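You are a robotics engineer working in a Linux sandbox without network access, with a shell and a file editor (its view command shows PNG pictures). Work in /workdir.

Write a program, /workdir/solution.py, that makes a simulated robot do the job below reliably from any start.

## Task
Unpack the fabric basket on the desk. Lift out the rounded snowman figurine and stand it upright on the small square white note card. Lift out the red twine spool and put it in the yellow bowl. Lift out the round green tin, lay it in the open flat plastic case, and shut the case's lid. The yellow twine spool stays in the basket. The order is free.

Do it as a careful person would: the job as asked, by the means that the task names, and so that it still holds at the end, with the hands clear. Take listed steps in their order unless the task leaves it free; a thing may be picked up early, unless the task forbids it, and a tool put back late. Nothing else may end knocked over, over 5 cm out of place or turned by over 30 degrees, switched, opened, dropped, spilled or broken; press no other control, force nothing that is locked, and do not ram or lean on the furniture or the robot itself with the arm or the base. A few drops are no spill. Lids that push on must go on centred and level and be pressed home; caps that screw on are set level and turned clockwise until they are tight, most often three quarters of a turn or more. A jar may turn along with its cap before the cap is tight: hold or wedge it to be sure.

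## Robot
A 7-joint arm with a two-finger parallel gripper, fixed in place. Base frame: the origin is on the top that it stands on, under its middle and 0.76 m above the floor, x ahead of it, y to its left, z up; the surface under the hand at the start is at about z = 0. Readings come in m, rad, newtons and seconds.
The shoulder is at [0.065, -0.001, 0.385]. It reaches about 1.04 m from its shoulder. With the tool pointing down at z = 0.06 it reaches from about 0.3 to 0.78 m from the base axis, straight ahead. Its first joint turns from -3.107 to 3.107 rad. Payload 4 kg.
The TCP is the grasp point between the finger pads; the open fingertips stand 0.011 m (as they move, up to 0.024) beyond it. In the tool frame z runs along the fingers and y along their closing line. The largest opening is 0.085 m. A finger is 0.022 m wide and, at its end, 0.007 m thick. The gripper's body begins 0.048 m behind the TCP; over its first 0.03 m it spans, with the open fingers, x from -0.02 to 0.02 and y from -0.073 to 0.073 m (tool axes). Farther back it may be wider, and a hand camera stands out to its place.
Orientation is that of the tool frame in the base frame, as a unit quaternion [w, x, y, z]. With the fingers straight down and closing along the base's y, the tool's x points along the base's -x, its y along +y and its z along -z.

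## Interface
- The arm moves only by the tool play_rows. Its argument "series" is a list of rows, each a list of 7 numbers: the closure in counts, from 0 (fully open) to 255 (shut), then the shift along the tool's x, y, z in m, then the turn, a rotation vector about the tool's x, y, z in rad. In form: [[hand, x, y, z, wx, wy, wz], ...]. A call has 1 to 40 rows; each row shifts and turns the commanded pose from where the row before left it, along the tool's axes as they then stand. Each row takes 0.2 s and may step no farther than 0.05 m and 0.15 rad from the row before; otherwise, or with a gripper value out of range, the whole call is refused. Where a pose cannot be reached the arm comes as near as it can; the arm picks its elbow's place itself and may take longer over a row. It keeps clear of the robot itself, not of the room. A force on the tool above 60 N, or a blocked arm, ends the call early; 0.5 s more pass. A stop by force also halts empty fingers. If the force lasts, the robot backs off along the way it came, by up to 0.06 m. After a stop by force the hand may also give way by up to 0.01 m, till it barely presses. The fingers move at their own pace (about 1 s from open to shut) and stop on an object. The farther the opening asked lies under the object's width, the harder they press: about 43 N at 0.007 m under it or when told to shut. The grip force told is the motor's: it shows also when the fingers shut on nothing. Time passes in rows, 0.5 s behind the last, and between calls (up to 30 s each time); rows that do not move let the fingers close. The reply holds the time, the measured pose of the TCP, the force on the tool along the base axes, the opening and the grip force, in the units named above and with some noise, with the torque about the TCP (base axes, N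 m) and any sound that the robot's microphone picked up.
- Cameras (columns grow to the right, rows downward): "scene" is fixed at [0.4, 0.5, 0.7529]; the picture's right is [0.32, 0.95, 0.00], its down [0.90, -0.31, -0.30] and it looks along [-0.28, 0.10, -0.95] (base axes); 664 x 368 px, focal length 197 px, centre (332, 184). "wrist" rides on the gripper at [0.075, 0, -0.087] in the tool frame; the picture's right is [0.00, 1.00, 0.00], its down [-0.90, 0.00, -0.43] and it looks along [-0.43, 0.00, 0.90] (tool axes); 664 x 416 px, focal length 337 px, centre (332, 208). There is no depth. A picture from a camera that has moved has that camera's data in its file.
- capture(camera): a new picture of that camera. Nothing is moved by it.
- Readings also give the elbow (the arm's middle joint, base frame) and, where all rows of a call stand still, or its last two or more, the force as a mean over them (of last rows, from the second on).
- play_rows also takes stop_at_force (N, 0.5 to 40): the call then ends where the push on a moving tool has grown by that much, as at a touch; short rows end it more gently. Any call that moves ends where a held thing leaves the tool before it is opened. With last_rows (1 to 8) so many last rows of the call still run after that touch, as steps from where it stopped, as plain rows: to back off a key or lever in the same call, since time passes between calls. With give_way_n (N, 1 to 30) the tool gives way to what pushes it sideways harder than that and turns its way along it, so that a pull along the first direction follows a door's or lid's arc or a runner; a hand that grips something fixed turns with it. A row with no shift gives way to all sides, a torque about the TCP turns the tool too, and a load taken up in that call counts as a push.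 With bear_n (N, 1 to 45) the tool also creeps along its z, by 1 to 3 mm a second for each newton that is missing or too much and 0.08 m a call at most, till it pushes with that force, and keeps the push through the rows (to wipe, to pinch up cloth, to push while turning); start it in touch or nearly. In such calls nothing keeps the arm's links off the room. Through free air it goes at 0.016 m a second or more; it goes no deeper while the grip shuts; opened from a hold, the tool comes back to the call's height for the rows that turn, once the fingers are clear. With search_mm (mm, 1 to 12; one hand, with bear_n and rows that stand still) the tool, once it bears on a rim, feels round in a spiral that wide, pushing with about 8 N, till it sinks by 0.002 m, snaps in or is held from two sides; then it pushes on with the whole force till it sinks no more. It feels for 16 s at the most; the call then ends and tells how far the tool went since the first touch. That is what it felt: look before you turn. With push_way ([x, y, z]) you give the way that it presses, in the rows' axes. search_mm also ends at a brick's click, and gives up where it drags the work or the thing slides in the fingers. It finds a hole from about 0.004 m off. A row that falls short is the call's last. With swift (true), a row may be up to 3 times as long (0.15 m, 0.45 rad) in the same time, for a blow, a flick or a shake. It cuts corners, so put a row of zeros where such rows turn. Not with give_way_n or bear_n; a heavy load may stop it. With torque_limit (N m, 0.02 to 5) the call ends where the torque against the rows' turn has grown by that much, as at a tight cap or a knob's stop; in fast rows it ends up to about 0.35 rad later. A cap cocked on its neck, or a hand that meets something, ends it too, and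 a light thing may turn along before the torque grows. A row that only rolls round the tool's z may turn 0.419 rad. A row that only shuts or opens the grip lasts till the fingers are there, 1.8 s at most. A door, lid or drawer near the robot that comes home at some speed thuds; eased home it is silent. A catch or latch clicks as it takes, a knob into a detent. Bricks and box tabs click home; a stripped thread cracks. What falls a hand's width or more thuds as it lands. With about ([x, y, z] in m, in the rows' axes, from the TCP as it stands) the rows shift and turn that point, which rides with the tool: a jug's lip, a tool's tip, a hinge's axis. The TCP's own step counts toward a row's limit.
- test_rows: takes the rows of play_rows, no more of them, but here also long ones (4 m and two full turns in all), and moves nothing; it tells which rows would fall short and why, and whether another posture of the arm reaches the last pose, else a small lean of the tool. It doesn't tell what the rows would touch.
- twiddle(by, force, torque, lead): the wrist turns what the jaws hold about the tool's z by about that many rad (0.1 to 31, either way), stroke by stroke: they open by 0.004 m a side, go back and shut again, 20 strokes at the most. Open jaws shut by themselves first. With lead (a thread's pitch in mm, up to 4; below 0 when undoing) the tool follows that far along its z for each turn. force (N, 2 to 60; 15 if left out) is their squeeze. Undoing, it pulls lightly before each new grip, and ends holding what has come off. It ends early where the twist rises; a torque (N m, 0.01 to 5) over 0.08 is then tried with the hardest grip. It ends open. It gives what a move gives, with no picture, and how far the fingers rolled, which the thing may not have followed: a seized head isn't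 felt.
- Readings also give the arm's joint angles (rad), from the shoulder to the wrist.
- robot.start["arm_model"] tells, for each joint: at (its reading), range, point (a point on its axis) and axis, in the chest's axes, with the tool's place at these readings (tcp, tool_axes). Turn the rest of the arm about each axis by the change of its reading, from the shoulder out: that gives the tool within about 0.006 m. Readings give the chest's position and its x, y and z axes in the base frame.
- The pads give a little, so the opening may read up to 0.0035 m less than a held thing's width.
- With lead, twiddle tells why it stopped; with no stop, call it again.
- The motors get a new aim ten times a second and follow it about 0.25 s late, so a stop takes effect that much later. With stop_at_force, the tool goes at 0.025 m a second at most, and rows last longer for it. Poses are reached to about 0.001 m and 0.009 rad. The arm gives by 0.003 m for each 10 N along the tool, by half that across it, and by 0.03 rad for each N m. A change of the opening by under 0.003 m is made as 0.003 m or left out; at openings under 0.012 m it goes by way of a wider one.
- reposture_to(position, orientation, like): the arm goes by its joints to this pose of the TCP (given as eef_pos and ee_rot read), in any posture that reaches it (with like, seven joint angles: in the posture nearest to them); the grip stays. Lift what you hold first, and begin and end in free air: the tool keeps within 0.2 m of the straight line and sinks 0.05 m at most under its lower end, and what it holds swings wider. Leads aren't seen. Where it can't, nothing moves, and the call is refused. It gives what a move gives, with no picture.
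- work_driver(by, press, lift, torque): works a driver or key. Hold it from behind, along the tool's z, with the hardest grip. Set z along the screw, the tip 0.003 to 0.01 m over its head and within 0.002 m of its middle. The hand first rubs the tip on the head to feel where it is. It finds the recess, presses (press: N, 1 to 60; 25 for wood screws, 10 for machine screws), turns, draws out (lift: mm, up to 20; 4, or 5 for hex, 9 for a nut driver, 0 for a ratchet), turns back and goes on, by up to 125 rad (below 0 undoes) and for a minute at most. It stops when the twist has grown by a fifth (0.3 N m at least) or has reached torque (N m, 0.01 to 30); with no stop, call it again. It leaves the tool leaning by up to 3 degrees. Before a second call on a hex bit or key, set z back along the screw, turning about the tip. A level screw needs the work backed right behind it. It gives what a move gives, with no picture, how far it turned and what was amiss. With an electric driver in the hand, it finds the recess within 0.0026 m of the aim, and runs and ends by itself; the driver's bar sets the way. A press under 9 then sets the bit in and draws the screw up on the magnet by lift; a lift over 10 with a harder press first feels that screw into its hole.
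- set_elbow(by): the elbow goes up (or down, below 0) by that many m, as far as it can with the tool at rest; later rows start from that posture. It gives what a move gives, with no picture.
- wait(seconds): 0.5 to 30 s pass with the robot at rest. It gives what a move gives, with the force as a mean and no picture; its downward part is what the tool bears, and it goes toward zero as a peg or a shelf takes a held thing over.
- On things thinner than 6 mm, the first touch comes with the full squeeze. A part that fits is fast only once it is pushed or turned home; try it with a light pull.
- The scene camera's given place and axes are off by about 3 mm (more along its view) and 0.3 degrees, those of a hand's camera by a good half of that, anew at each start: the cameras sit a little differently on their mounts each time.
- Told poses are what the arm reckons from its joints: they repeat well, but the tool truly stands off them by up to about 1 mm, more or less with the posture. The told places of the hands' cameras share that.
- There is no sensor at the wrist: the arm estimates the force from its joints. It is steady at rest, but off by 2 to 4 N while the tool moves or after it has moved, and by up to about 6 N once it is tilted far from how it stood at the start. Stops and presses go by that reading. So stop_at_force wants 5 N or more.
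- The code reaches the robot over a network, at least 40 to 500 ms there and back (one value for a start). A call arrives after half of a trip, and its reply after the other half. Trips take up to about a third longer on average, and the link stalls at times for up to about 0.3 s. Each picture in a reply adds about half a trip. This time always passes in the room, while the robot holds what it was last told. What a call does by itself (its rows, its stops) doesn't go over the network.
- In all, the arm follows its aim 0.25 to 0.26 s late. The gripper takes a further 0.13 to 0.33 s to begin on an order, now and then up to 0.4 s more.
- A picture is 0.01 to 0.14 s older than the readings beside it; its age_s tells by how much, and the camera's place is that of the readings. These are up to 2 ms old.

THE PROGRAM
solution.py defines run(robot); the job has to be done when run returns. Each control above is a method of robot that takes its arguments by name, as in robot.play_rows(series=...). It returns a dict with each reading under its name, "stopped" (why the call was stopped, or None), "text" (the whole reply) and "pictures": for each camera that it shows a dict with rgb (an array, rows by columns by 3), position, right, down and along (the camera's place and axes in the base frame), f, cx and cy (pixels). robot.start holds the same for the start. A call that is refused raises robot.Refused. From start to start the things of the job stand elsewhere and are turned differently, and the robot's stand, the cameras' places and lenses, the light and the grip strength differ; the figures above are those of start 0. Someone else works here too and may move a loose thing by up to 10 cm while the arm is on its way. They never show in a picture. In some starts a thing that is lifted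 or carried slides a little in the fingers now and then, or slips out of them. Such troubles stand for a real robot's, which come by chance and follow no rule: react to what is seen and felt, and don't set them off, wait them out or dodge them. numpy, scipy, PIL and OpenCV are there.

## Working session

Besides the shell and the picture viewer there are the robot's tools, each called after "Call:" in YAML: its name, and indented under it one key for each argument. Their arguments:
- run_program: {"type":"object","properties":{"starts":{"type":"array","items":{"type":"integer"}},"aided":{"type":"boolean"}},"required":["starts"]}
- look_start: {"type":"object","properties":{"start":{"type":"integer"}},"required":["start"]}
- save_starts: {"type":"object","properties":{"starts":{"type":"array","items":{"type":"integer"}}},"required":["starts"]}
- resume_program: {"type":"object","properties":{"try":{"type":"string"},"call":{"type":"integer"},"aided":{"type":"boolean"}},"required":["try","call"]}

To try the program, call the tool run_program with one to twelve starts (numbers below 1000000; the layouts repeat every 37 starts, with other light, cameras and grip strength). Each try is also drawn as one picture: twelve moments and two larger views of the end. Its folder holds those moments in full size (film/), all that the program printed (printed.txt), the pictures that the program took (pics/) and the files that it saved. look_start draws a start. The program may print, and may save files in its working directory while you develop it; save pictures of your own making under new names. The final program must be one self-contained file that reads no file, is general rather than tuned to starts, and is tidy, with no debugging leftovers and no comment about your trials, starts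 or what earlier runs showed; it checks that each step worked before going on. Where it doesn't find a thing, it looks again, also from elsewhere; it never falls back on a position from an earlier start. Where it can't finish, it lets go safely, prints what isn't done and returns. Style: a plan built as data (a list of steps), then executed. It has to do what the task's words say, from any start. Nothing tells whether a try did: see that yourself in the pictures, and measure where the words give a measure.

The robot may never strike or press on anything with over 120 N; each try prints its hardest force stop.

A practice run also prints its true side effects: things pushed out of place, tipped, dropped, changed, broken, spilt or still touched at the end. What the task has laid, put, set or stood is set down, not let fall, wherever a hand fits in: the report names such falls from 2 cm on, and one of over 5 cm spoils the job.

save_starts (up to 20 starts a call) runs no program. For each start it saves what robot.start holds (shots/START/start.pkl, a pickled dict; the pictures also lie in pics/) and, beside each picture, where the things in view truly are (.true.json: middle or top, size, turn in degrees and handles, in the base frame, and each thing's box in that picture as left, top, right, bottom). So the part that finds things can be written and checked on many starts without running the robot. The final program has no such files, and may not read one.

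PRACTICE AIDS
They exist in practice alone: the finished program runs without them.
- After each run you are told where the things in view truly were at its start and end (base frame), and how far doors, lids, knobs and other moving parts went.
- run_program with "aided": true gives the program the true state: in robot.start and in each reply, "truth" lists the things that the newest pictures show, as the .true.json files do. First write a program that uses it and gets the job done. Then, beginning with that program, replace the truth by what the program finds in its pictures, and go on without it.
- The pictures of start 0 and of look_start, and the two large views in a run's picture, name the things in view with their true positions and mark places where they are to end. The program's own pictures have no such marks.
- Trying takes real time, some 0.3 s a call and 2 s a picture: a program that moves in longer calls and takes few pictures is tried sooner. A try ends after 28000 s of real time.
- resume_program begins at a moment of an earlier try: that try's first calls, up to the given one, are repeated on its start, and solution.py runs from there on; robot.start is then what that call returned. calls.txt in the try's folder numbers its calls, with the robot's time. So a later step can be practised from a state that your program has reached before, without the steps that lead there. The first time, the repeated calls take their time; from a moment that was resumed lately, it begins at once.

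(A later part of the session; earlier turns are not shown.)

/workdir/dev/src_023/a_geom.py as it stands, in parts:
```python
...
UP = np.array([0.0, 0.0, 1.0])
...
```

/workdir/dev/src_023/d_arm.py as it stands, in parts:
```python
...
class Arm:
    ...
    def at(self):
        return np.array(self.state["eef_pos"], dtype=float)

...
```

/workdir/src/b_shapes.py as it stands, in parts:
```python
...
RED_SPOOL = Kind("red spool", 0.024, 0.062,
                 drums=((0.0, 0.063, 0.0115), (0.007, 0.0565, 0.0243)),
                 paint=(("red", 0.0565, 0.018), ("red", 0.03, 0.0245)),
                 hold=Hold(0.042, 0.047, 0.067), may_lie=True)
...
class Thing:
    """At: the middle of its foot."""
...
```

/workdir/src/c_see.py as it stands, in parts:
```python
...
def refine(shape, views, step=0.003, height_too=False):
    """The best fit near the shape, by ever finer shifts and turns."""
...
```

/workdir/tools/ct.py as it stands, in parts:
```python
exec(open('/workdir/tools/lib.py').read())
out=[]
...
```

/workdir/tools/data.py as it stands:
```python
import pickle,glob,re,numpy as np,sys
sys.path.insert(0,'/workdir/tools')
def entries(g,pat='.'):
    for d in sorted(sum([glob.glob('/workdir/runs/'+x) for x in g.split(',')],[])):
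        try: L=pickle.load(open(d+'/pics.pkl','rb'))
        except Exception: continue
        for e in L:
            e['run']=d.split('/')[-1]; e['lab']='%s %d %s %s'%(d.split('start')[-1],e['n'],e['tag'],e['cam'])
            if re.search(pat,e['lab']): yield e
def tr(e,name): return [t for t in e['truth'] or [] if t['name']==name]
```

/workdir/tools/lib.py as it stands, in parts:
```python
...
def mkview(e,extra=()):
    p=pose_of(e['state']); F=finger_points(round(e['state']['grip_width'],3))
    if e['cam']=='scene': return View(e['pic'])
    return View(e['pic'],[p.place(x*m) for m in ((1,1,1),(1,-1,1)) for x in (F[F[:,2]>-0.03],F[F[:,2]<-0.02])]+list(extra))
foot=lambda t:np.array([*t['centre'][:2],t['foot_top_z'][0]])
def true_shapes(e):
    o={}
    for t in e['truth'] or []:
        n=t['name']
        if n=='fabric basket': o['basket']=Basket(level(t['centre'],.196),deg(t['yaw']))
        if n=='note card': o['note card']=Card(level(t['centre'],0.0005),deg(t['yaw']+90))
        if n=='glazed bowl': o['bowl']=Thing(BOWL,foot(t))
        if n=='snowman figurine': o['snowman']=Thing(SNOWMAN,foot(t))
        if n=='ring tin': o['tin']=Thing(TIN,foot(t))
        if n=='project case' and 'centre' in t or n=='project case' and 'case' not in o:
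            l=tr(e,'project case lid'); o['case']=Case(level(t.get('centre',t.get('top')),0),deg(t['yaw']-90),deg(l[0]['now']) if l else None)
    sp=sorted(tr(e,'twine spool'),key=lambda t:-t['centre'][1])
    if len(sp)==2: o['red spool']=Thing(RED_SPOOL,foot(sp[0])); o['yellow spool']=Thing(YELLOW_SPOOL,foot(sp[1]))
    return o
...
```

Call:
run_program:
  starts: [426,415,427,422,228,230]
  aided: true

```text
start 426: the program ran to its end; ended at 296 s after 117 calls; force stops 0; side effects: none; picture: runs/024_start426/film.png
truly, at the start (base frame, m): snowman figurine middle [0.389, 0.276, 0.109], turned 135.0 degrees; note card middle [0.569, 0.279, 0.0], turned 170.0 degrees; twine spool middle [0.325, 0.346, 0.068], turned 135.0 degrees; glazed bowl middle [0.537, 0.424, 0.026], turned 135.0 degrees; ring tin middle [0.269, 0.283, 0.049], turned 135.0 degrees; project case lid middle [0.114, 0.629, 0.163], turned to 80.0 degrees (shut 0.0, open 88.0); fabric basket middle [0.325, 0.283, 0.113], turned 135.0 degrees; floor lamp neck middle [0.795, 0.388, 0.45], turned to -0.0 degrees (shut -100.0, open 0.0); twine spool middle [0.325, 0.212, 0.068], turned 135.0 degrees
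truly, at the end (base frame, m): snowman figurine middle [0.569, 0.283, 0.073], turned 115.0 degrees; note card middle [0.569, 0.279, 0.0], turned 170.0 degrees; twine spool middle [0.537, 0.422, 0.038], turned -152.0 degrees; glazed bowl middle [0.537, 0.424, 0.026], turned 135.0 degrees; ring tin middle [0.187, 0.555, 0.028], turned 114.0 degrees; project case lid middle [0.18, 0.563, 0.053], turned to -0.0 degrees (shut 0.0, open 88.0); fabric basket middle [0.325, 0.283, 0.113], turned 135.0 degrees; twine spool middle [0.325, 0.212, 0.068], turned 135.0 degrees; pocket folder middle [0.311, 0.29, 0.028], turned 52.0 degrees; pocket folder middle [0.315, 0.301, 0.022], turned 48.0 degrees; pocket folder middle [0.332, 0.304, 0.016], turned 44.0 degrees; pocket folder middle [0.329, 0.315, 0.01], turned 50.0 degrees; pocket folder middle [0.332, 0.325, 0.004], turned 42.0 degrees; tab box middle [0.421, 0.491, 0.028], turned 55.0 degrees; floor lamp neck middle [0.795, 0.388, 0.45], turned to -0.0 degrees (shut -100.0, open 0.0)
truly, parts that move: project case lid turns from 0 (shut) to 88 (open) degrees: 80 at the start, -0 to 80 on the way, -0 at the end; floor lamp neck turns from -100 (shut) to 0 (open) degrees: -0 at the start, -0 to -0 on the way, -0 at the end
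call 117 the job is done

start 415: the program ran to its end; ended at 684 s after 226 calls; force stops 1, the hardest at 60 N; side effects: none; picture: runs/024_start415/film.png
truly, at the start (base frame, m): snowman figurine middle [0.495, 0.17, 0.109], turned 135.0 degrees; note card middle [0.675, 0.173, 0.0], turned 170.0 degrees; twine spool middle [0.431, 0.24, 0.068], turned 135.0 degrees; glazed bowl middle [0.643, 0.318, 0.026], turned 135.0 degrees; ring tin middle [0.375, 0.177, 0.049], turned 135.0 degrees; project case top [0.328, 0.527, 0.003], turned -136.0 degrees; project case lid middle [0.393, 0.462, 0.163], turned to 80.0 degrees (shut 0.0, open 88.0); grey curtain middle [0.147, 0.549, 0.672], its own corners [[-0.077, 0.35, 0.041], [0.343, 0.759, 0.037], [0.298, 0.735, 1.305], [-0.038, 0.399, 1.305]], 3% lying open; fabric basket middle [0.431, 0.177, 0.113], turned 135.0 degrees
truly, at the end (base frame, m): ring tin middle [0.316, 0.526, 0.028], turned -57.0 degrees; project case top [0.328, 0.528, 0.003], turned -136.0 degrees; project case lid middle [0.393, 0.462, 0.163], turned to 80.0 degrees (shut 0.0, open 88.0); grey curtain middle [0.147, 0.549, 0.672], its own corners [[-0.077, 0.349, 0.041], [0.343, 0.759, 0.037], [0.298, 0.735, 1.305], [-0.038, 0.399, 1.305]], 3% lying open; project case middle [0.328, 0.528, 0.025], turned -136.0 degrees; paper pad middle [0.349, 0.549, 0.01], turned -130.0 degrees; pearl pack middle [0.246, 0.447, 0.009], turned -136.0 degrees
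truly, parts that move: project case lid turns from 0 (shut) to 88 (open) degrees: 80 at the start, 80 to 80 on the way, 80 at the end
call 78 trouble: the tin slipped out of the fingers
call 107 trouble: the tin slipped out of the fingers
call 108 trouble: the hand met something on its way
call 128 trouble: the lid's catch did not take
call 138 trouble: the lid's catch did not take
call 148 trouble: the lid's catch did not take
call 158 trouble: the lid's catch did not take
call 168 trouble: the lid's catch did not take
call 184 trouble: the lid's catch did not take
call 194 trouble: the lid's catch did not take
call 204 trouble: the lid's catch did not take
call 214 trouble: the lid's catch did not take
call 224 trouble: the lid's catch did not take
call 226 not done: press the lid home

start 427: the program ran to its end; ended at 356 s after 123 calls; force stops 0; side effects: none; picture: runs/024_start427/film.png
truly, at the start (base frame, m): snowman figurine middle [0.46, 0.205, 0.109], turned 135.0 degrees; note card middle [0.64, 0.209, 0.0], turned 170.0 degrees; twine spool middle [0.396, 0.276, 0.068], turned 135.0 degrees; glazed bowl middle [0.608, 0.354, 0.026], turned 135.0 degrees; ring tin middle [0.339, 0.212, 0.049], turned 135.0 degrees; project case top [0.25, 0.493, 0.003], turned 45.0 degrees; project case lid middle [0.184, 0.558, 0.163], turned to 80.0 degrees (shut 0.0, open 88.0); fabric basket middle [0.396, 0.212, 0.113], turned 135.0 degrees; twine spool middle [0.396, 0.141, 0.068], turned 135.0 degrees; pocket folder middle [0.382, 0.219, 0.028], turned 52.0 degrees; pocket folder middle [0.385, 0.23, 0.022], turned 48.0 degrees; pocket folder middle [0.403, 0.233, 0.016], turned 44.0 degrees; pocket folder middle [0.4, 0.244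, 0.01], turned 50.0 degrees; tab box middle [0.491, 0.421, 0.028], turned 55.0 degrees; pocket folder middle [0.403, 0.255, 0.004], turned 42.0 degrees
truly, at the end (base frame, m): snowman figurine middle [0.641, 0.209, 0.073], turned 138.0 degrees; note card middle [0.64, 0.209, 0.0], turned 170.0 degrees; twine spool middle [0.609, 0.356, 0.038], turned -155.0 degrees; glazed bowl middle [0.608, 0.354, 0.026], turned 135.0 degrees; ring tin middle [0.26, 0.482, 0.028], turned 106.0 degrees; project case top [0.25, 0.493, 0.003], turned 45.0 degrees; project case lid middle [0.251, 0.492, 0.053], turned to -0.0 degrees (shut 0.0, open 88.0); fabric basket middle [0.396, 0.212, 0.113], turned 135.0 degrees; twine spool middle [0.396, 0.142, 0.068], turned 135.0 degrees; pocket folder middle [0.382, 0.219, 0.028], turned 52.0 degrees; pocket folder middle [0.385, 0.23, 0.022], turned 48.0 degrees; pocket folder middle [0.403, 0.233, 0.016], turned 44.0 degrees; pocket folder middle [0.4, 0.244, 0.01], turned 50.0 degrees; pocket folder middle [0.403, 0.255, 0.004], turned 42.0 degrees; tab box middle [0.491, 0.421, 0.028], turned 55.0 degrees; floor lamp neck middle [0.865, 0.317, 0.45], turned to -0.0 degrees (shut -100.0, open 0.0)
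truly, parts that move: project case lid turns from 0 (shut) to 88 (open) degrees: 80 at the start, -0 to 80 on the way, -0 at the end; floor lamp neck turns from -100 (shut) to 0 (open) degrees: -0 at the start, -0 to -0 on the way, -0 at the end
call 123 the job is done

start 422: the program ran to its end; ended at 306 s after 121 calls; force stops 0; side effects: none; picture: runs/024_start422/film.png
truly, at the start (base frame, m): snowman figurine middle [0.46, 0.134, 0.109], turned 135.0 degrees; note card middle [0.64, 0.138, 0.0], turned 170.0 degrees; twine spool middle [0.396, 0.205, 0.068], turned 135.0 degrees; glazed bowl middle [0.608, 0.283, 0.026], turned 135.0 degrees; ring tin middle [0.339, 0.141, 0.049], turned 135.0 degrees; project case top [0.25, 0.422, 0.003], turned 45.0 degrees; project case lid middle [0.184, 0.487, 0.163], turned to 80.0 degrees (shut 0.0, open 88.0); fabric basket middle [0.396, 0.141, 0.113], turned 135.0 degrees; twine spool middle [0.396, 0.071, 0.068], turned 135.0 degrees; floor lamp neck middle [0.865, 0.247, 0.45], turned to -0.0 degrees (shut -100.0, open 0.0); pocket folder middle [0.382, 0.149, 0.028], turned 52.0 degrees; pocket folder middle [0.385, 0.159, 0.022], turned 48.0 degrees; pocket folder middle [0.403, 0.163, 0.016], turned 44.0 degrees; pocket folder middle [0.4, 0.173, 0.01], turned 50.0 degrees; floor lamp power button middle [0.859, 0.265, 0.225], slid to -0.0 (shut 0.0, open 0.002); pocket folder middle [0.403, 0.184, 0.004], turned 42.0 degrees
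truly, at the end (base frame, m): snowman figurine middle [0.642, 0.138, 0.073], turned 141.0 degrees; note card middle [0.639, 0.138, 0.0], turned 170.0 degrees; twine spool middle [0.607, 0.283, 0.038], turned -142.0 degrees; glazed bowl middle [0.608, 0.283, 0.026], turned 135.0 degrees; ring tin middle [0.26, 0.413, 0.028], turned 112.0 degrees; project case top [0.25, 0.422, 0.003], turned 45.0 degrees; project case lid middle [0.251, 0.421, 0.053], turned to -0.0 degrees (shut 0.0, open 88.0); fabric basket middle [0.396, 0.141, 0.113], turned 135.0 degrees; twine spool middle [0.396, 0.071, 0.068], turned 135.0 degrees; pocket folder middle [0.382, 0.148, 0.028], turned 52.0 degrees; pocket folder middle [0.385, 0.159, 0.022], turned 48.0 degrees; pocket folder middle [0.403, 0.163, 0.016], turned 44.0 degrees; pocket folder middle [0.4, 0.173, 0.01], turned 50.0 degrees; pocket folder middle [0.403, 0.184, 0.004], turned 42.0 degrees; tab box middle [0.491, 0.35, 0.028], turned 55.0 degrees; floor lamp neck middle [0.865, 0.247, 0.45], turned to -0.0 degrees (shut -100.0, open 0.0)
truly, parts that move: project case lid turns from 0 (shut) to 88 (open) degrees: 80 at the start, -0 to 80 on the way, -0 at the end; floor lamp neck turns from -100 (shut) to 0 (open) degrees: -0 at the start, -0 to -0 on the way, -0 at the end; floor lamp power button slides from 0 (shut) to 2 (open) mm: -0 at the start, -0 to -0 on the way, -0 at the end
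call 121 the job is done

start 228: the program ran to its end; ended at 320 s after 115 calls; force stops 0; side effects: none; picture: runs/024_start228/film.png
truly, at the start (base frame, m): snowman figurine middle [0.424, 0.24, 0.109], turned 135.0 degrees; note card middle [0.605, 0.244, 0.0], turned 170.0 degrees; twine spool middle [0.361, 0.311, 0.068], turned 135.0 degrees; glazed bowl middle [0.573, 0.389, 0.026], turned 135.0 degrees; ring tin middle [0.304, 0.247, 0.049], turned 135.0 degrees; project case top [0.221, 0.554, 0.003], turned -134.0 degrees; project case lid middle [0.287, 0.491, 0.163], turned to 80.0 degrees (shut 0.0, open 88.0); floor lamp neck middle [0.83, 0.353, 0.45], turned to -0.0 degrees (shut -100.0, open 0.0); fabric basket middle [0.361, 0.247, 0.113], turned 135.0 degrees; twine spool middle [0.361, 0.177, 0.068], turned 135.0 degrees; pocket folder middle [0.347, 0.255, 0.028], turned 52.0 degrees; pocket folder middle [0.368, 0.269, 0.016], turned 44.0 degrees; pocket folder middle [0.35, 0.265, 0.022], turned 48.0 degrees; pocket folder middle [0.364, 0.279, 0.01], turned 50.0 degrees
truly, at the end (base frame, m): snowman figurine middle [0.603, 0.246, 0.073], turned 135.0 degrees; note card middle [0.604, 0.244, 0.0], turned 170.0 degrees; twine spool middle [0.571, 0.391, 0.038], turned -155.0 degrees; glazed bowl middle [0.573, 0.389, 0.026], turned 135.0 degrees; ring tin middle [0.261, 0.602, 0.028], turned -135.0 degrees; project case top [0.221, 0.555, 0.003], turned -134.0 degrees; project case lid middle [0.22, 0.555, 0.053], turned to -0.0 degrees (shut 0.0, open 88.0); fabric basket middle [0.361, 0.248, 0.113], turned 135.0 degrees; twine spool middle [0.361, 0.177, 0.068], turned 135.0 degrees; pocket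 folder middle [0.347, 0.255, 0.028], turned 52.0 degrees; pocket folder middle [0.35, 0.265, 0.022], turned 48.0 degrees; pocket folder middle [0.368, 0.269, 0.016], turned 44.0 degrees; pocket folder middle [0.364, 0.279, 0.01], turned 50.0 degrees; pocket folder middle [0.368, 0.29, 0.004], turned 42.0 degrees; tab box middle [0.456, 0.456, 0.028], turned 55.0 degrees; floor lamp neck middle [0.83, 0.353, 0.45], turned to -0.0 degrees (shut -100.0, open 0.0)
truly, parts that move: project case lid turns from 0 (shut) to 88 (open) degrees: 80 at the start, -0 to 80 on the way, -0 at the end; floor lamp neck turns from -100 (shut) to 0 (open) degrees: -0 at the start, -0 to -0 on the way, -0 at the end
call 115 the job is done

start 230: the program ran to its end; ended at 306 s after 125 calls; force stops 0; side effects: none; picture: runs/024_start230/film.png
truly, at the start (base frame, m): snowman figurine middle [0.495, 0.17, 0.109], turned 135.0 degrees; note card middle [0.675, 0.173, 0.0], turned 170.0 degrees; twine spool middle [0.431, 0.24, 0.068], turned 135.0 degrees; glazed bowl middle [0.643, 0.318, 0.026], turned 135.0 degrees; ring tin middle [0.375, 0.177, 0.049], turned 135.0 degrees; project case top [0.328, 0.527, 0.003], turned -136.0 degrees; project case lid middle [0.393, 0.462, 0.163], turned to 80.0 degrees (shut 0.0, open 88.0); fabric basket middle [0.431, 0.177, 0.113], turned 135.0 degrees; twine spool middle [0.431, 0.106, 0.068], turned 135.0 degrees
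truly, at the end (base frame, m): snowman figurine middle [0.675, 0.173, 0.073], turned 135.0 degrees; note card middle [0.674, 0.173, 0.0], turned 170.0 degrees; twine spool middle [0.638, 0.318, 0.038], turned -165.0 degrees; glazed bowl middle [0.643, 0.318, 0.026], turned 135.0 degrees; ring tin middle [0.322, 0.539, 0.028], turned -75.0 degrees; project case top [0.328, 0.528, 0.003], turned -136.0 degrees; project case lid middle [0.327, 0.528, 0.053], turned to 0.0 degrees (shut 0.0, open 88.0); fabric basket middle [0.431, 0.177, 0.113], turned 135.0 degrees; twine spool middle [0.431, 0.106, 0.068], turned 135.0 degrees; pocket folder middle [0.417, 0.184, 0.028], turned 52.0 degrees; pocket folder middle [0.421, 0.194, 0.022], turned 48.0 degrees; pocket folder middle [0.438, 0.198, 0.016], turned 44.0 degrees; pocket folder middle [0.435, 0.209, 0.01], turned 50.0 degrees; pocket folder middle [0.438, 0.219, 0.004], turned 42.0 degrees; tab box middle [0.527, 0.385, 0.028], turned 55.0 degrees; floor lamp neck middle [0.901, 0.282, 0.45], turned to -0.0 degrees (shut -100.0, open 0.0)
truly, parts that move: project case lid turns from 0 (shut) to 88 (open) degrees: 80 at the start, 0 to 80 on the way, 0 at the end; floor lamp neck turns from -100 (shut) to 0 (open) degrees: -0 at the start, -0 to -0 on the way, -0 at the end
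call 125 the job is done
```

```bash
cd /workdir; grep -n "case\|PRINT" runs/024_start415/trace.txt | grep '#' | cut -c1-130 | head -40; awk '/^10[0-9] |^11[0-9] |^12[0-8] /' runs/024_start415/trace.txt | cut -c1-250
```

```text
89:    # search 0.28 case [0.3285, 0.5232, 0.0] yaw 134.8 cpu 3.0
92:    # search 0.32 case [0.3265, 0.5244, 0.0] yaw 133.4 cpu 0.6
95:    # search 0.44 case [0.3246, 0.5254, 0.0] yaw 134.6 cpu 0.7
96:    # refine 0.38 case [0.325, 0.5257, 0.0] yaw 134.9 lid 81.4 cpu 0.0
97:    # note case [0.325, 0.5257, 0.0] yaw 134.9 lid 81.4
229:    # PRINT trouble: the tin slipped out of the fingers
260:    # refine 0.28 case [0.3266, 0.5253, 0.0] yaw 134.6 cpu 0.1
261:    # search 0.28 case [0.3263, 0.5254, 0.0] yaw 134.5 cpu 0.4
262:    # note case [0.3266, 0.5253, 0.0] yaw 134.6 lid 81.4
273:    # refine 0.41 case [0.3281, 0.53, 0.0] yaw 134.7 cpu 0.1
274:    # note case [0.3281, 0.53, 0.0] yaw 134.7 lid 81.4
282:    # PRINT trouble: the tin slipped out of the fingers
285:    # PRINT trouble: the hand met something on its way
294:    # search 0.43 case [0.3245, 0.5252, 0.0] yaw 134.6 cpu 0.8
295:    # refine 0.33 case [0.3244, 0.5251, 0.0] yaw 134.6 lid 0.0 cpu 0.0
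296:    # note case [0.3244, 0.5251, 0.0] yaw 134.6 lid 0.0
302:    # note case [0.3244, 0.5251, 0.0] yaw 134.6 lid 4.5
312:    # PRINT trouble: the lid's catch did not take
323:    # PRINT trouble: the lid's catch did not take
334:    # PRINT trouble: the lid's catch did not take
345:    # PRINT trouble: the lid's catch did not take
356:    # PRINT trouble: the lid's catch did not take
381:    # PRINT trouble: the lid's catch did not take
392:    # PRINT trouble: the lid's catch did not take
403:    # PRINT trouble: the lid's catch did not take
414:    # PRINT trouble: the lid's catch did not take
425:    # PRINT trouble: the lid's catch did not take
428:    # PRINT not done: press the lid home
100 capture put:case/sight:case
101 play put:case/sight:case t=254.8 p=[0.2071, 0.3749, 0.3338] F=[-3.0, -0.5, -0.7] w=0.0657 g=24.2 q=[0.6, 0.5, -1.0, 1.7, 0.5, 1.2, 1.0] 
102 capture put:case/sight:case
103 play put:case t=257.7 p=[0.3192, 0.5387, 0.3346] F=[-1.0, 0.1, -0.5] w=0.0657 g=23.5 q=[0.8, 0.9, -0.8, 1.0, 0.6, 1.5, 1.3] 
104 play put:case t=259.9 p=[0.3196, 0.5389, 0.1097] F=[-0.2, 0.3, -0.7] w=0.0657 g=23.7 q=[0.8, 1.1, -0.7, 1.2, 0.8, 1.1, 1.1] 
105 capture put:case
106 play put:case/touch_down t=264.9 p=[0.3197, 0.5392, 0.0623] F=[-1.5, 1.1, 7.0] w=0.0459 g=4.2 q=[0.8, 1.2, -0.7, 1.2, 0.8, 1.0, 1.1] stops so far: 1, the hardest at 60 N | stopped in row 20: the force on the tool passed its limit at 60 N (the rea
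107 play put:case/touch_down t=265.9 p=[0.3202, 0.5404, 0.0642] F=[-1.7, 0.3, 1.7] w=0.0 g=17.9 q=[0.8, 1.2, -0.7, 1.2, 0.8, 1.0, 1.1] stops so far: 1, the hardest at 60 N | stopped in row 2: the held thing left the tool; the commanded pose is now th
108 play recover t=266.9 p=[0.3199, 0.5395, 0.1134] F=[-1.0, 0.9, 0.0] w=0.0 g=20.7 q=[0.8, 1.1, -0.7, 1.2, 0.8, 1.1, 1.1] stops so far: 1, the hardest at 60 N | stopped in row 3: the held thing left the tool; the commanded pose is now the measured o
109 play find_thing:tin/locate:tin t=269.5 p=[0.3198, 0.5399, 0.3492] F=[-2.0, -1.4, -0.8] w=0.0 g=20.7 q=[0.9, 0.9, -0.8, 0.9, 0.6, 1.6, 1.3] stops so far: 1, the hardest at 60 N
110 repo find_thing:tin/locate:tin t=273.8 p=[0.3291, 0.5113, 0.3593] F=[-0.6, 0.7, -1.0] w=0.0 g=20.5 q=[0.8, 0.5, -0.2, 1.5, -0.3, 0.9, 1.1] stops so far: 1, the hardest at 60 N
111 capture find_thing:tin/locate:tin
112 play  t=276.9 p=[0.3292, 0.5114, 0.3592] F=[-0.6, 0.7, -1.0] w=0.0851 g=0.1 q=[0.8, 0.5, -0.2, 1.5, -0.3, 0.9, 1.1] mean force: [-0.61, 0.7, -1.0] | stops so far: 1, the hardest at 60 N
113 repo locate:case t=277.7 p=[0.3368, 0.5011, 0.3591] F=[-0.4, 1.9, -1.0] w=0.0851 g=0.0 q=[0.8, 0.5, -0.2, 1.5, -0.3, 0.9, 1.1] stops so far: 1, the hardest at 60 N
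114 capture locate:case
115 play  t=280.8 p=[0.3366, 0.5012, 0.3589] F=[-0.5, 2.0, -1.0] w=0.0 g=21.6 q=[0.8, 0.5, -0.2, 1.5, -0.3, 0.9, 1.1] mean force: [-0.49, 1.93, -1.07] | stops so far: 1, the hardest at 60 N
116 repo  t=289.6 p=[0.335, 0.5147, 0.3497] F=[0.3, -0.5, 0.2] w=0.0 g=21.4 q=[1.1, 0.7, 0.1, 1.1, -0.3, 1.4, -1.7] stops so far: 1, the hardest at 60 N
117 play  t=290.6 p=[0.296, 0.5544, 0.3501] F=[0.3, 0.6, 0.9] w=0.0 g=21.5 q=[1.1, 0.7, 0.1, 1.0, -0.3, 1.4, -1.8] stops so far: 1, the hardest at 60 N
118 play  t=301.3 p=[0.2641, 0.5869, 0.101] F=[-1.9, -1.0, 0.5] w=0.0 g=21.7 q=[1.2, 1.0, 0.1, 1.3, -0.3, 0.8, -1.7] stops so far: 1, the hardest at 60 N
119 play  t=305.6 p=[0.2661, 0.5847, 0.0994] F=[-0.4, -0.4, -0.2] w=0.0 g=21.5 q=[1.2, 1.0, 0.1, 1.2, -0.3, 0.8, -1.7] stops so far: 1, the hardest at 60 N
120 play  t=306.8 p=[0.2723, 0.5782, 0.0972] F=[-0.5, -0.3, 0.8] w=0.0 g=21.6 q=[1.2, 1.0, 0.1, 1.3, -0.3, 0.8, -1.7] stops so far: 1, the hardest at 60 N
121 play  t=310.0 p=[0.2724, 0.5782, 0.072] F=[-0.5, -0.1, 0.7] w=0.0 g=22.0 q=[1.2, 1.1, 0.1, 1.3, -0.3, 0.8, -1.7] stops so far: 1, the hardest at 60 N
122 play  t=311.0 p=[0.2716, 0.577, 0.1055] F=[-0.6, 0.2, -1.4] w=0.0 g=22.1 q=[1.2, 1.0, 0.1, 1.3, -0.3, 0.8, -1.7] stops so far: 1, the hardest at 60 N
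123 play  t=315.2 p=[0.272, 0.5795, 0.0696] F=[-0.5, 0.4, 0.7] w=0.0 g=21.0 q=[1.2, 1.1, 0.1, 1.3, -0.3, 0.8, -1.7] stops so far: 1, the hardest at 60 N
124 play  t=316.2 p=[0.2732, 0.5776, 0.1057] F=[-0.4, 0.0, 1.5] w=0.0 g=21.2 q=[1.2, 1.0, 0.1, 1.3, -0.3, 0.9, -1.7] stops so far: 1, the hardest at 60 N
125 play  t=321.0 p=[0.2724, 0.5785, 0.0653] F=[-0.9, 0.9, 0.6] w=0.0 g=21.4 q=[1.2, 1.1, 0.1, 1.3, -0.3, 0.8, -1.7] stops so far: 1, the hardest at 60 N
126 play  t=322.2 p=[0.272, 0.5784, 0.1053] F=[0.4, 1.1, -0.5] w=0.0 g=21.7 q=[1.2, 1.0, 0.1, 1.3, -0.3, 0.9, -1.7] stops so far: 1, the hardest at 60 N
127 play  t=327.2 p=[0.2711, 0.5791, 0.0604] F=[0.5, 0.4, 1.3] w=0.0 g=21.3 q=[1.2, 1.1, 0.1, 1.3, -0.3, 0.8, -1.7] stops so far: 1, the hardest at 60 N
128 play  t=328.5 p=[0.2729, 0.5776, 0.1063] F=[-0.3, -0.5, -0.3] w=0.0 g=21.4 q=[1.2, 1.0, 0.1, 1.3, -0.3, 0.8, -1.7] stops so far: 1, the hardest at 60 N
```

View /workdir/runs/024_start415/film.png

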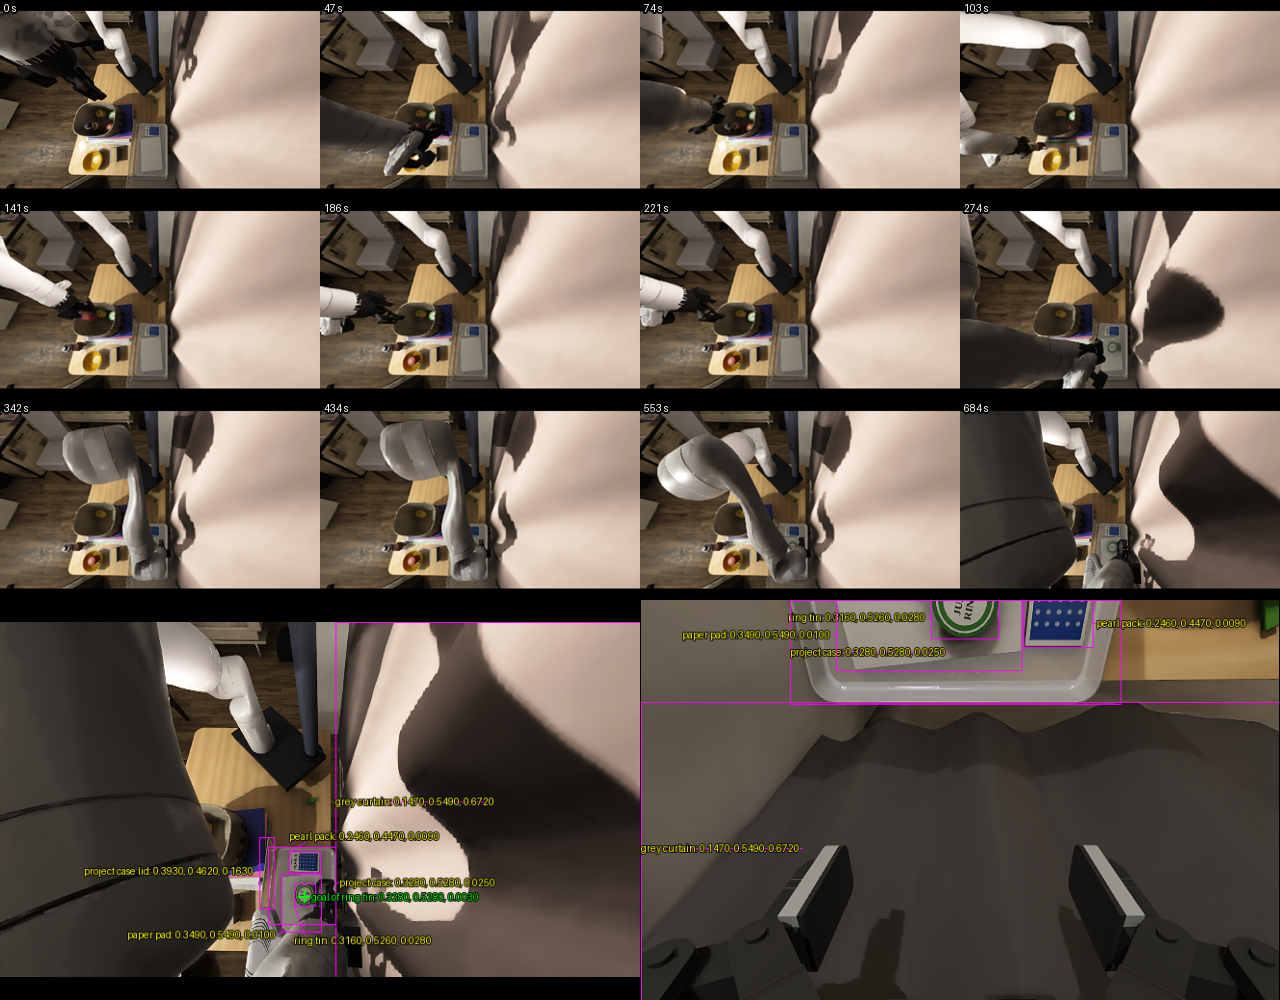

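```bash
cd /workdir; awk '/^(6[6-9]|7[0-9]|8[0-9]|9[0-9]) /' runs/024_start415/trace.txt | cut -c1-200 | grep -v capture; sed -n 276,284p runs/024_start415/trace.txt | cut -c1-420; cat tools/ps.py | head -20; python3 tools/ps.py 024_start415 'put:case|pick:tin|locate:case' 4 0.5
```

```text
67 repo find_thing:tin t=174.5 p=[0.4155, 0.2034, 0.3588] F=[-2.1, 1.4, 1.5] w=0.0848 g=0.0 q=[1.1, 0.4, 0.4, 1.7, 0.3, 1.3, -2.0] 
69 play pick:tin t=180.5 p=[0.4156, 0.2035, 0.3587] F=[-2.2, 1.4, 1.5] w=0.0848 g=0.1 q=[1.1, 0.4, 0.4, 1.7, 0.3, 1.3, -2.0] mean force: [-2.26, 1.43, 1.49]
70 repo pick:tin t=186.0 p=[0.4152, 0.1791, 0.35] F=[-0.5, 0.6, 0.0] w=0.0818 g=0.0 q=[0.4, 0.4, -0.1, 1.6, -0.0, 1.3, -0.3] 
71 play pick:tin t=187.2 p=[0.3993, 0.1787, 0.2448] F=[-0.8, 0.1, 0.6] w=0.0818 g=0.0 q=[0.4, 0.5, -0.1, 1.8, -0.0, 1.0, -0.3] 
73 play pick:tin t=193.5 p=[0.3835, 0.1753, 0.116] F=[-1.0, -0.4, 0.7] w=0.0818 g=0.0 q=[0.4, 0.7, -0.1, 2.0, -0.0, 0.6, -0.4] 
75 play pick:tin t=196.5 p=[0.3759, 0.1761, 0.065] F=[-0.9, -0.8, 1.1] w=0.0818 g=0.0 q=[0.4, 0.8, -0.1, 2.0, -0.0, 0.4, -0.4] 
76 play pick:tin t=198.8 p=[0.3756, 0.1762, 0.0654] F=[-0.9, -1.3, 0.9] w=0.0686 g=27.6 q=[0.4, 0.8, -0.1, 2.0, -0.0, 0.4, -0.4] mean force: [-0.92, -1.25, 0.82]
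77 play pick:tin t=199.6 p=[0.3758, 0.175, 0.0756] F=[-1.2, -0.7, 0.3] w=0.0686 g=27.0 q=[0.4, 0.8, -0.1, 2.0, -0.0, 0.5, -0.4] 
78 play pick:tin t=201.2 p=[0.392, 0.177, 0.1832] F=[-2.9, 0.2, -2.2] w=0.0376 g=1.9 q=[0.4, 0.6, -0.1, 1.9, -0.0, 0.8, -0.3] stopped in row 5: the held thing left the tool; the commanded pose is now 
79 play recover t=202.6 p=[0.4031, 0.1777, 0.2619] F=[-1.9, 0.6, 1.8] w=0.0 g=22.0 q=[0.4, 0.4, -0.1, 1.8, -0.0, 1.0, -0.3] 
80 play find_thing:tin t=203.8 p=[0.4032, 0.1785, 0.3503] F=[1.0, 1.0, -1.0] w=0.0 g=22.2 q=[0.4, 0.3, -0.1, 1.6, -0.0, 1.3, -0.4] 
81 repo find_thing:tin t=209.3 p=[0.4155, 0.2032, 0.3593] F=[-3.1, 0.2, 1.6] w=0.0 g=21.8 q=[1.1, 0.4, 0.3, 1.7, 0.3, 1.3, -2.0] 
83 play pick:tin t=216.5 p=[0.4155, 0.2031, 0.3591] F=[-3.1, 0.2, 1.7] w=0.0825 g=0.0 q=[1.1, 0.4, 0.3, 1.7, 0.3, 1.3, -2.0] mean force: [-3.1, 0.2, 1.64]
84 repo pick:tin t=221.4 p=[0.4049, 0.1753, 0.3499] F=[-2.0, 0.4, 1.0] w=0.0825 g=0.1 q=[0.3, 0.3, -0.2, 1.7, 0.0, 1.2, -0.5] 
85 play pick:tin t=222.6 p=[0.3975, 0.1758, 0.2453] F=[-1.4, 0.0, 0.0] w=0.0828 g=0.0 q=[0.3, 0.4, -0.2, 1.9, 0.1, 0.9, -0.6] 
87 play pick:tin t=228.8 p=[0.3892, 0.1757, 0.1157] F=[-1.0, 0.5, 0.1] w=0.0825 g=0.1 q=[0.4, 0.7, -0.1, 2.0, 0.1, 0.5, -0.6] 
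89 play pick:tin t=231.7 p=[0.386, 0.1763, 0.0649] F=[-0.9, 1.0, 1.1] w=0.0825 g=0.0 q=[0.4, 0.8, -0.1, 2.1, 0.1, 0.3, -0.6] 
90 play pick:tin t=233.6 p=[0.3861, 0.1764, 0.0654] F=[-1.0, 1.0, 1.3] w=0.0667 g=27.1 q=[0.4, 0.8, -0.1, 2.1, 0.1, 0.3, -0.6] mean force: [-0.94, 0.99, 1.26]
91 play pick:tin t=234.4 p=[0.3858, 0.1761, 0.0759] F=[-0.9, 0.7, 0.0] w=0.0667 g=27.0 q=[0.4, 0.8, -0.1, 2.1, 0.1, 0.4, -0.6] 
92 play pick:tin t=236.7 p=[0.3985, 0.177, 0.2622] F=[-0.5, 0.5, -0.4] w=0.0667 g=27.5 q=[0.3, 0.4, -0.2, 1.9, 0.0, 0.9, -0.6] 
94 play put:case/sight:case t=240.8 p=[0.325, 0.4962, 0.3324] F=[-1.0, -0.9, -0.4] w=0.0667 g=27.0 q=[1.0, 0.7, -0.1, 1.2, 0.0, 1.3, -1.8] 
96 play put:case t=246.4 p=[0.3183, 0.5346, 0.3322] F=[-1.6, 0.4, -0.2] w=0.0657 g=24.9 q=[0.9, 0.9, -0.6, 0.9, 0.5, 1.6, 0.3] 
97 play put:case t=248.7 p=[0.319, 0.5343, 0.1103] F=[-0.8, -0.8, 1.1] w=0.0657 g=24.7 q=[0.9, 1.1, -0.5, 1.2, 0.6, 1.1, 0.2] 
99 play put:case t=251.4 p=[0.3169, 0.5348, 0.3321] F=[-1.2, -0.1, -0.8] w=0.0657 g=24.5 q=[0.9, 0.9, -0.6, 0.9, 0.4, 1.6, 0.3] 
103 play put:case t=257.7 p=[0.3192, 0.5387, 0.3346] F=[-1.0, 0.1, -0.5] w=0.0657 g=23.5 q=[0.8, 0.9, -0.8, 1.0, 0.6, 1.5, 1.3] 
104 play put:case t=259.9 p=[0.3196, 0.5389, 0.1097] F=[-0.2, 0.3, -0.7] w=0.0657 g=23.7 q=[0.8, 1.1, -0.7, 1.2, 0.8, 1.1, 1.1] 
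105 capture put:case
    # glimpsed True cpu 0.1
106 play put:case/touch_down t=264.9 p=[0.3197, 0.5392, 0.0623] F=[-1.5, 1.1, 7.0] w=0.0459 g=4.2 q=[0.8, 1.2, -0.7, 1.2, 0.8, 1.0, 1.1] stops so far: 1, the hardest at 60 N | stopped in row 20: the force on the tool passed its limit at 60 N (the readings are from after the stop); the 
107 play put:case/touch_down t=265.9 p=[0.3202, 0.5404, 0.0642] F=[-1.7, 0.3, 1.7] w=0.0 g=17.9 q=[0.8, 1.2, -0.7, 1.2, 0.8, 1.0, 1.1] stops so far: 1, the hardest at 60 N | stopped in row 2: the held thing left the tool; the commanded pose is now the measured one
    # PRINT trouble: the tin slipped out of the fingers
    # note tin [0.3202, 0.5404, 0.016]
108 play recover t=266.9 p=[0.3199, 0.5395, 0.1134] F=[-1.0, 0.9, 0.0] w=0.0 g=20.7 q=[0.8, 1.1, -0.7, 1.2, 0.8, 1.1, 1.1] stops so far: 1, the hardest at 60 N | stopped in row 3: the held thing left the tool; the commanded pose is now the measured one
import sys,pickle,cv2,numpy as np,re,glob
def sheet(items,out='view/s.jpg',cols=3,scale=1.0):
    ims=[]
    for lab,im in items:
        c=np.zeros((416,664,3),np.uint8); c[:im.shape[0],:im.shape[1]]=im[:416,:664,::-1]
        cv2.putText(c,lab,(5,24),0,0.8,(255,0,255),2); ims.append(c)
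    while len(ims)%cols: ims.append(np.zeros_like(ims[0]))
    M=np.vstack([np.hstack(ims[i:i+cols]) for i in range(0,len(ims),cols)])
    cv2.imwrite(out,cv2.resize(M,None,fx=scale,fy=scale,interpolation=cv2.INTER_AREA),[1,90])
if __name__=='__main__':
    items=[]
    for d in sorted(sum([glob.glob('runs/'+g) for g in sys.argv[1].split(',')],[])):
        for e in pickle.load(open(d+'/pics.pkl','rb')):
            lab='%s %d %s %s'%(d.split('start')[1],e['n'],e['tag'],e['cam'])
            if re.search(sys.argv[2],lab): items.append((lab.replace(' wrist',''),e['pic']['rgb']))
    print(len(items))
    sheet(items[:36],cols=int(sys.argv[3]) if len(sys.argv)>3 else 4,scale=float(sys.argv[4]) if len(sys.argv)>4 else 0.6)
13
```

View /workdir/view/s.jpg

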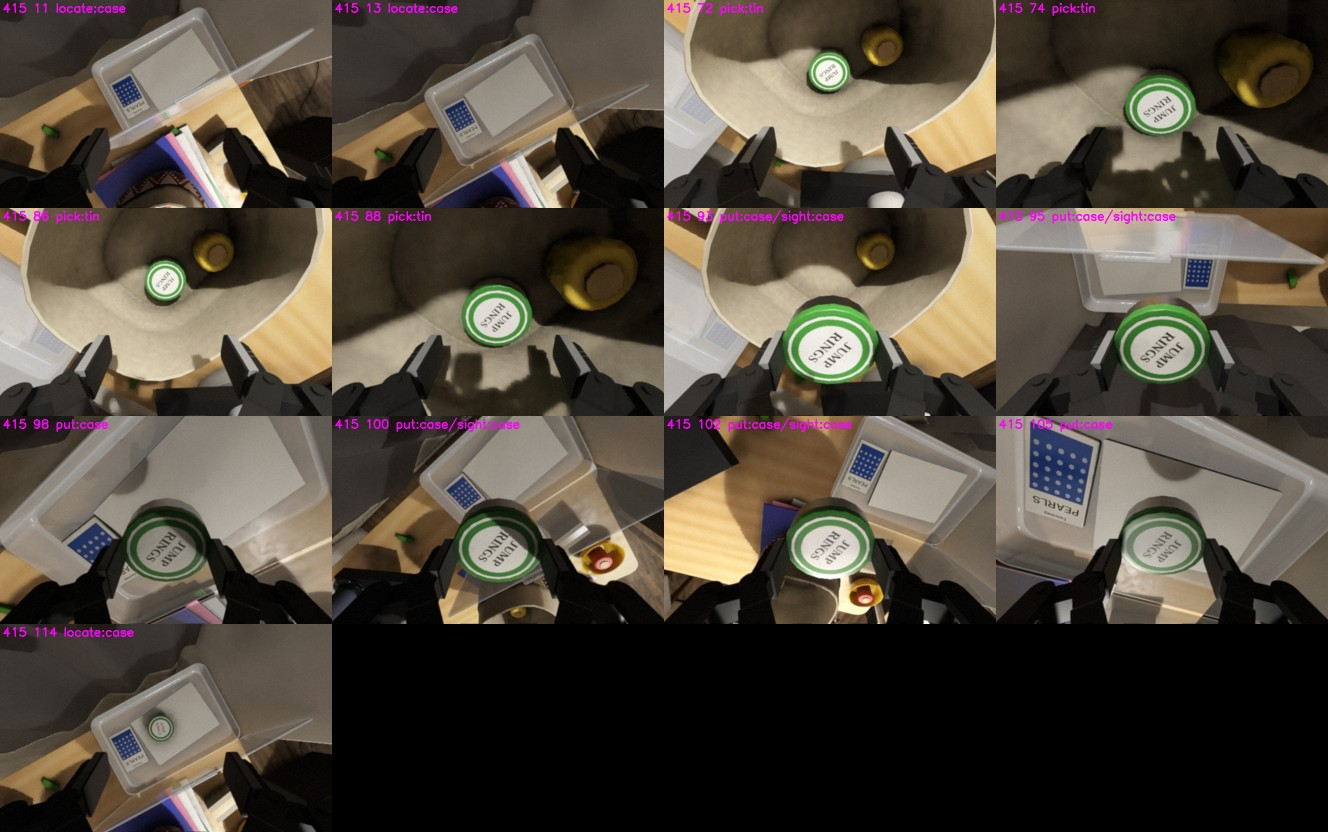

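```bash
cd /workdir; for r in runs/024_* runs/022_* runs/018_*; do echo -n "$r: "; grep "pick:tin" $r/trace.txt | grep "mean force" | grep "w=0.06" | sed 's/.*p=\[[^,]*,[^,]*, \([^]]*\)\].*w=\([^ ]*\).*/\1 w\2/' | tr '\n' ' '; grep "plan_grasp" $r/trace.txt | tail -1 | sed 's/.*pitch/pitch/' | cut -c1-10 | tr '\n' ' ';  grep "put:case/touch_down" $r/trace.txt | grep -m1 stopped | sed 's/.*p=\[[^,]*,[^,]*, \([^]]*\)\].*/touch \1/' ; done; for r in 228 422; do grep -n "note case\|note tin" runs/024_start$r/trace.txt | cut -c1-100 | tail -7; done
```

```text
runs/024_start228: 0.0638 w0.0688 pitch -8 r touch 0.0431
runs/024_start230: 0.0662 w0.0687 pitch -4 r touch 0.0452
runs/024_start415: 0.0654 w0.0686 0.0654 w0.0667 pitch -4 r touch 0.0623
runs/024_start422: 0.0602 w0.0688 pitch -8 r touch 0.0399
runs/024_start426: 0.0595 w0.0688 pitch -8 r touch 0.0392
runs/024_start427: 0.0612 w0.0688 pitch -8 r touch 0.0406
runs/022_start200: pitch 0 ro runs/022_start302: pitch 0 ro runs/022_start309: pitch -8 r runs/018_start10: 0.062 w0.0686 pitch -8 r touch 0.0416
runs/018_start21: 0.0565 w0.0688 pitch -8 r touch 0.0361
runs/018_start26: 0.0588 w0.0687 0.0595 w0.0683 pitch -4 r touch 0.0389
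runs/018_start30: 0.0583 w0.0659 0.059 w0.0689 pitch -8 r touch 0.0379
runs/018_start31: 0.0599 w0.0689 pitch -8 r touch 0.0389
runs/018_start35: 0.0642 w0.0689 pitch -8 r touch 0.0434
runs/018_start4: 0.0602 w0.0668 pitch 12 r touch 0.043
runs/018_start87: 0.0654 w0.0688 0.0652 w0.0668 pitch 0 ro touch 0.0518
239:    # note case [0.2199, 0.5549, 0.0] yaw 136.3 lid 80.2
246:    # note tin [0.2113, 0.564, 0.016]
254:    # note tin [0.2106, 0.5633, 0.016]
256:    # note case [0.2182, 0.5539, 0.0] yaw 136.6 lid 80.2
262:    # note case [0.218, 0.5544, 0.0] yaw 136.7 lid 81.0
268:    # note case [0.218, 0.5544, 0.0] yaw 136.7 lid 4.5
274:    # note case [0.218, 0.5544, 0.0] yaw 136.7 lid 0.0
250:    # note case [0.252, 0.4224, 0.0] yaw 314.9 lid 80.5
257:    # note tin [0.2617, 0.4132, 0.016]
265:    # note tin [0.2613, 0.4145, 0.016]
267:    # note case [0.252, 0.4217, 0.0] yaw 314.8 lid 80.5
273:    # note case [0.2517, 0.4221, 0.0] yaw 314.8 lid 80.5
279:    # note case [0.2517, 0.4221, 0.0] yaw 314.8 lid 4.5
283:    # note case [0.2517, 0.4221, 0.0] yaw 314.8 lid 0.0
```

```bash
cd /workdir; cat > /tmp/z.py <<'E'
exec(open('/workdir/tools/lib.py').read())
from collections import defaultdict
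G=defaultdict(list)
for e in entries('018_*,024_*,016_*','wrist'):
    if e['tag'].startswith('pick:') and e['truth']: G[e['lab'].split()[0],e['tag']].append(e)
res=defaultdict(list)
for (run,tag),es in G.items():
    name={'pick:tin':'tin','pick:snowman':'snowman','pick:spool':'red spool'}[tag]
    for a,b in zip(es,es[1:]):
        if b['n']-a['n']!=2: continue
        T=true_shapes(b).get(name)
        if name=='red spool' and T is None:
            sp=sorted(tr(b,'twine spool'),key=lambda t:-t['centre'][1]); T=Thing(RED_SPOOL,foot(sp[0]))
        if T is None: continue
        V=[mkview(a),mkview(b)]; o=[]
        for dz in (-.005,.005):
            s=replace(T,at=T.at+UP*dz)
            o+= [refine(s,V,height_too=True).shape.at[2]-T.at[2], refine(s,V[1:],height_too=True).shape.at[2]-T.at[2]]
        res[name].append(np.array(o)*1000)
        if name=='tin': print(run,np.round(res[name][-1],1))
        break
for k,v in res.items(): v=np.array(v); print(k,len(v),v.mean(0).round(1),v.std(0).round(1),np.abs(v).max(0).round(1))
E
python3 /tmp/z.py
```

```text
76 [0.4 0.4 0.1 0.4]
78 [1.2 1.8 1.4 1.4]
79 [1.9 1.9 1.8 1.8]
80 [0.4 0.4 0.2 0.6]
81 [-0.9 -0.9 -0.8 -1.8]
83 [-0.8 -0.8  0.1 -0.7]
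88 [4.  2.8 3.7 3.7]
10 [0.4 0.4 0.6 0.6]
21 [3.2 2.1 2.5 2.9]
26 [2.7 2.7 2.2 2.2]
30 [  1.8 -14.2   1.4   1.4]
31 [-1.5 -2.1 -1.9 -1.9]
35 [-0.6 -1.8 -1.9 -1.5]
4 [0.8 0.8 0.9 0.9]
87 [2.1 2.1 2.8 2.6]
228 [-0.9 -0.9 -0.7 -0.7]
230 [1.8 1.8 2.1 2.1]
415 [-2.1 -1.7 -2.1 -2.1]
422 [-0.4 -0.4 -0.8 -0.8]
426 [1.1 1.1 0.2 0.2]
427 [ 0.4  0.4  0.1 -0.5]
snowman 21 [-1.8 -2.  -1.3 -0.9] [2.4 2.7 2.3 2.5] [7.6 9.1 5.  5. ]
red spool 21 [-1.3 -1.6 -1.3 -1.5] [1.9 1.6 1.6 1.5] [5. 5. 4. 4.]
tin 21 [ 0.7 -0.2  0.6  0.5] [1.6 3.5 1.6 1.6] [ 4.  14.2  3.7  3.7]
```

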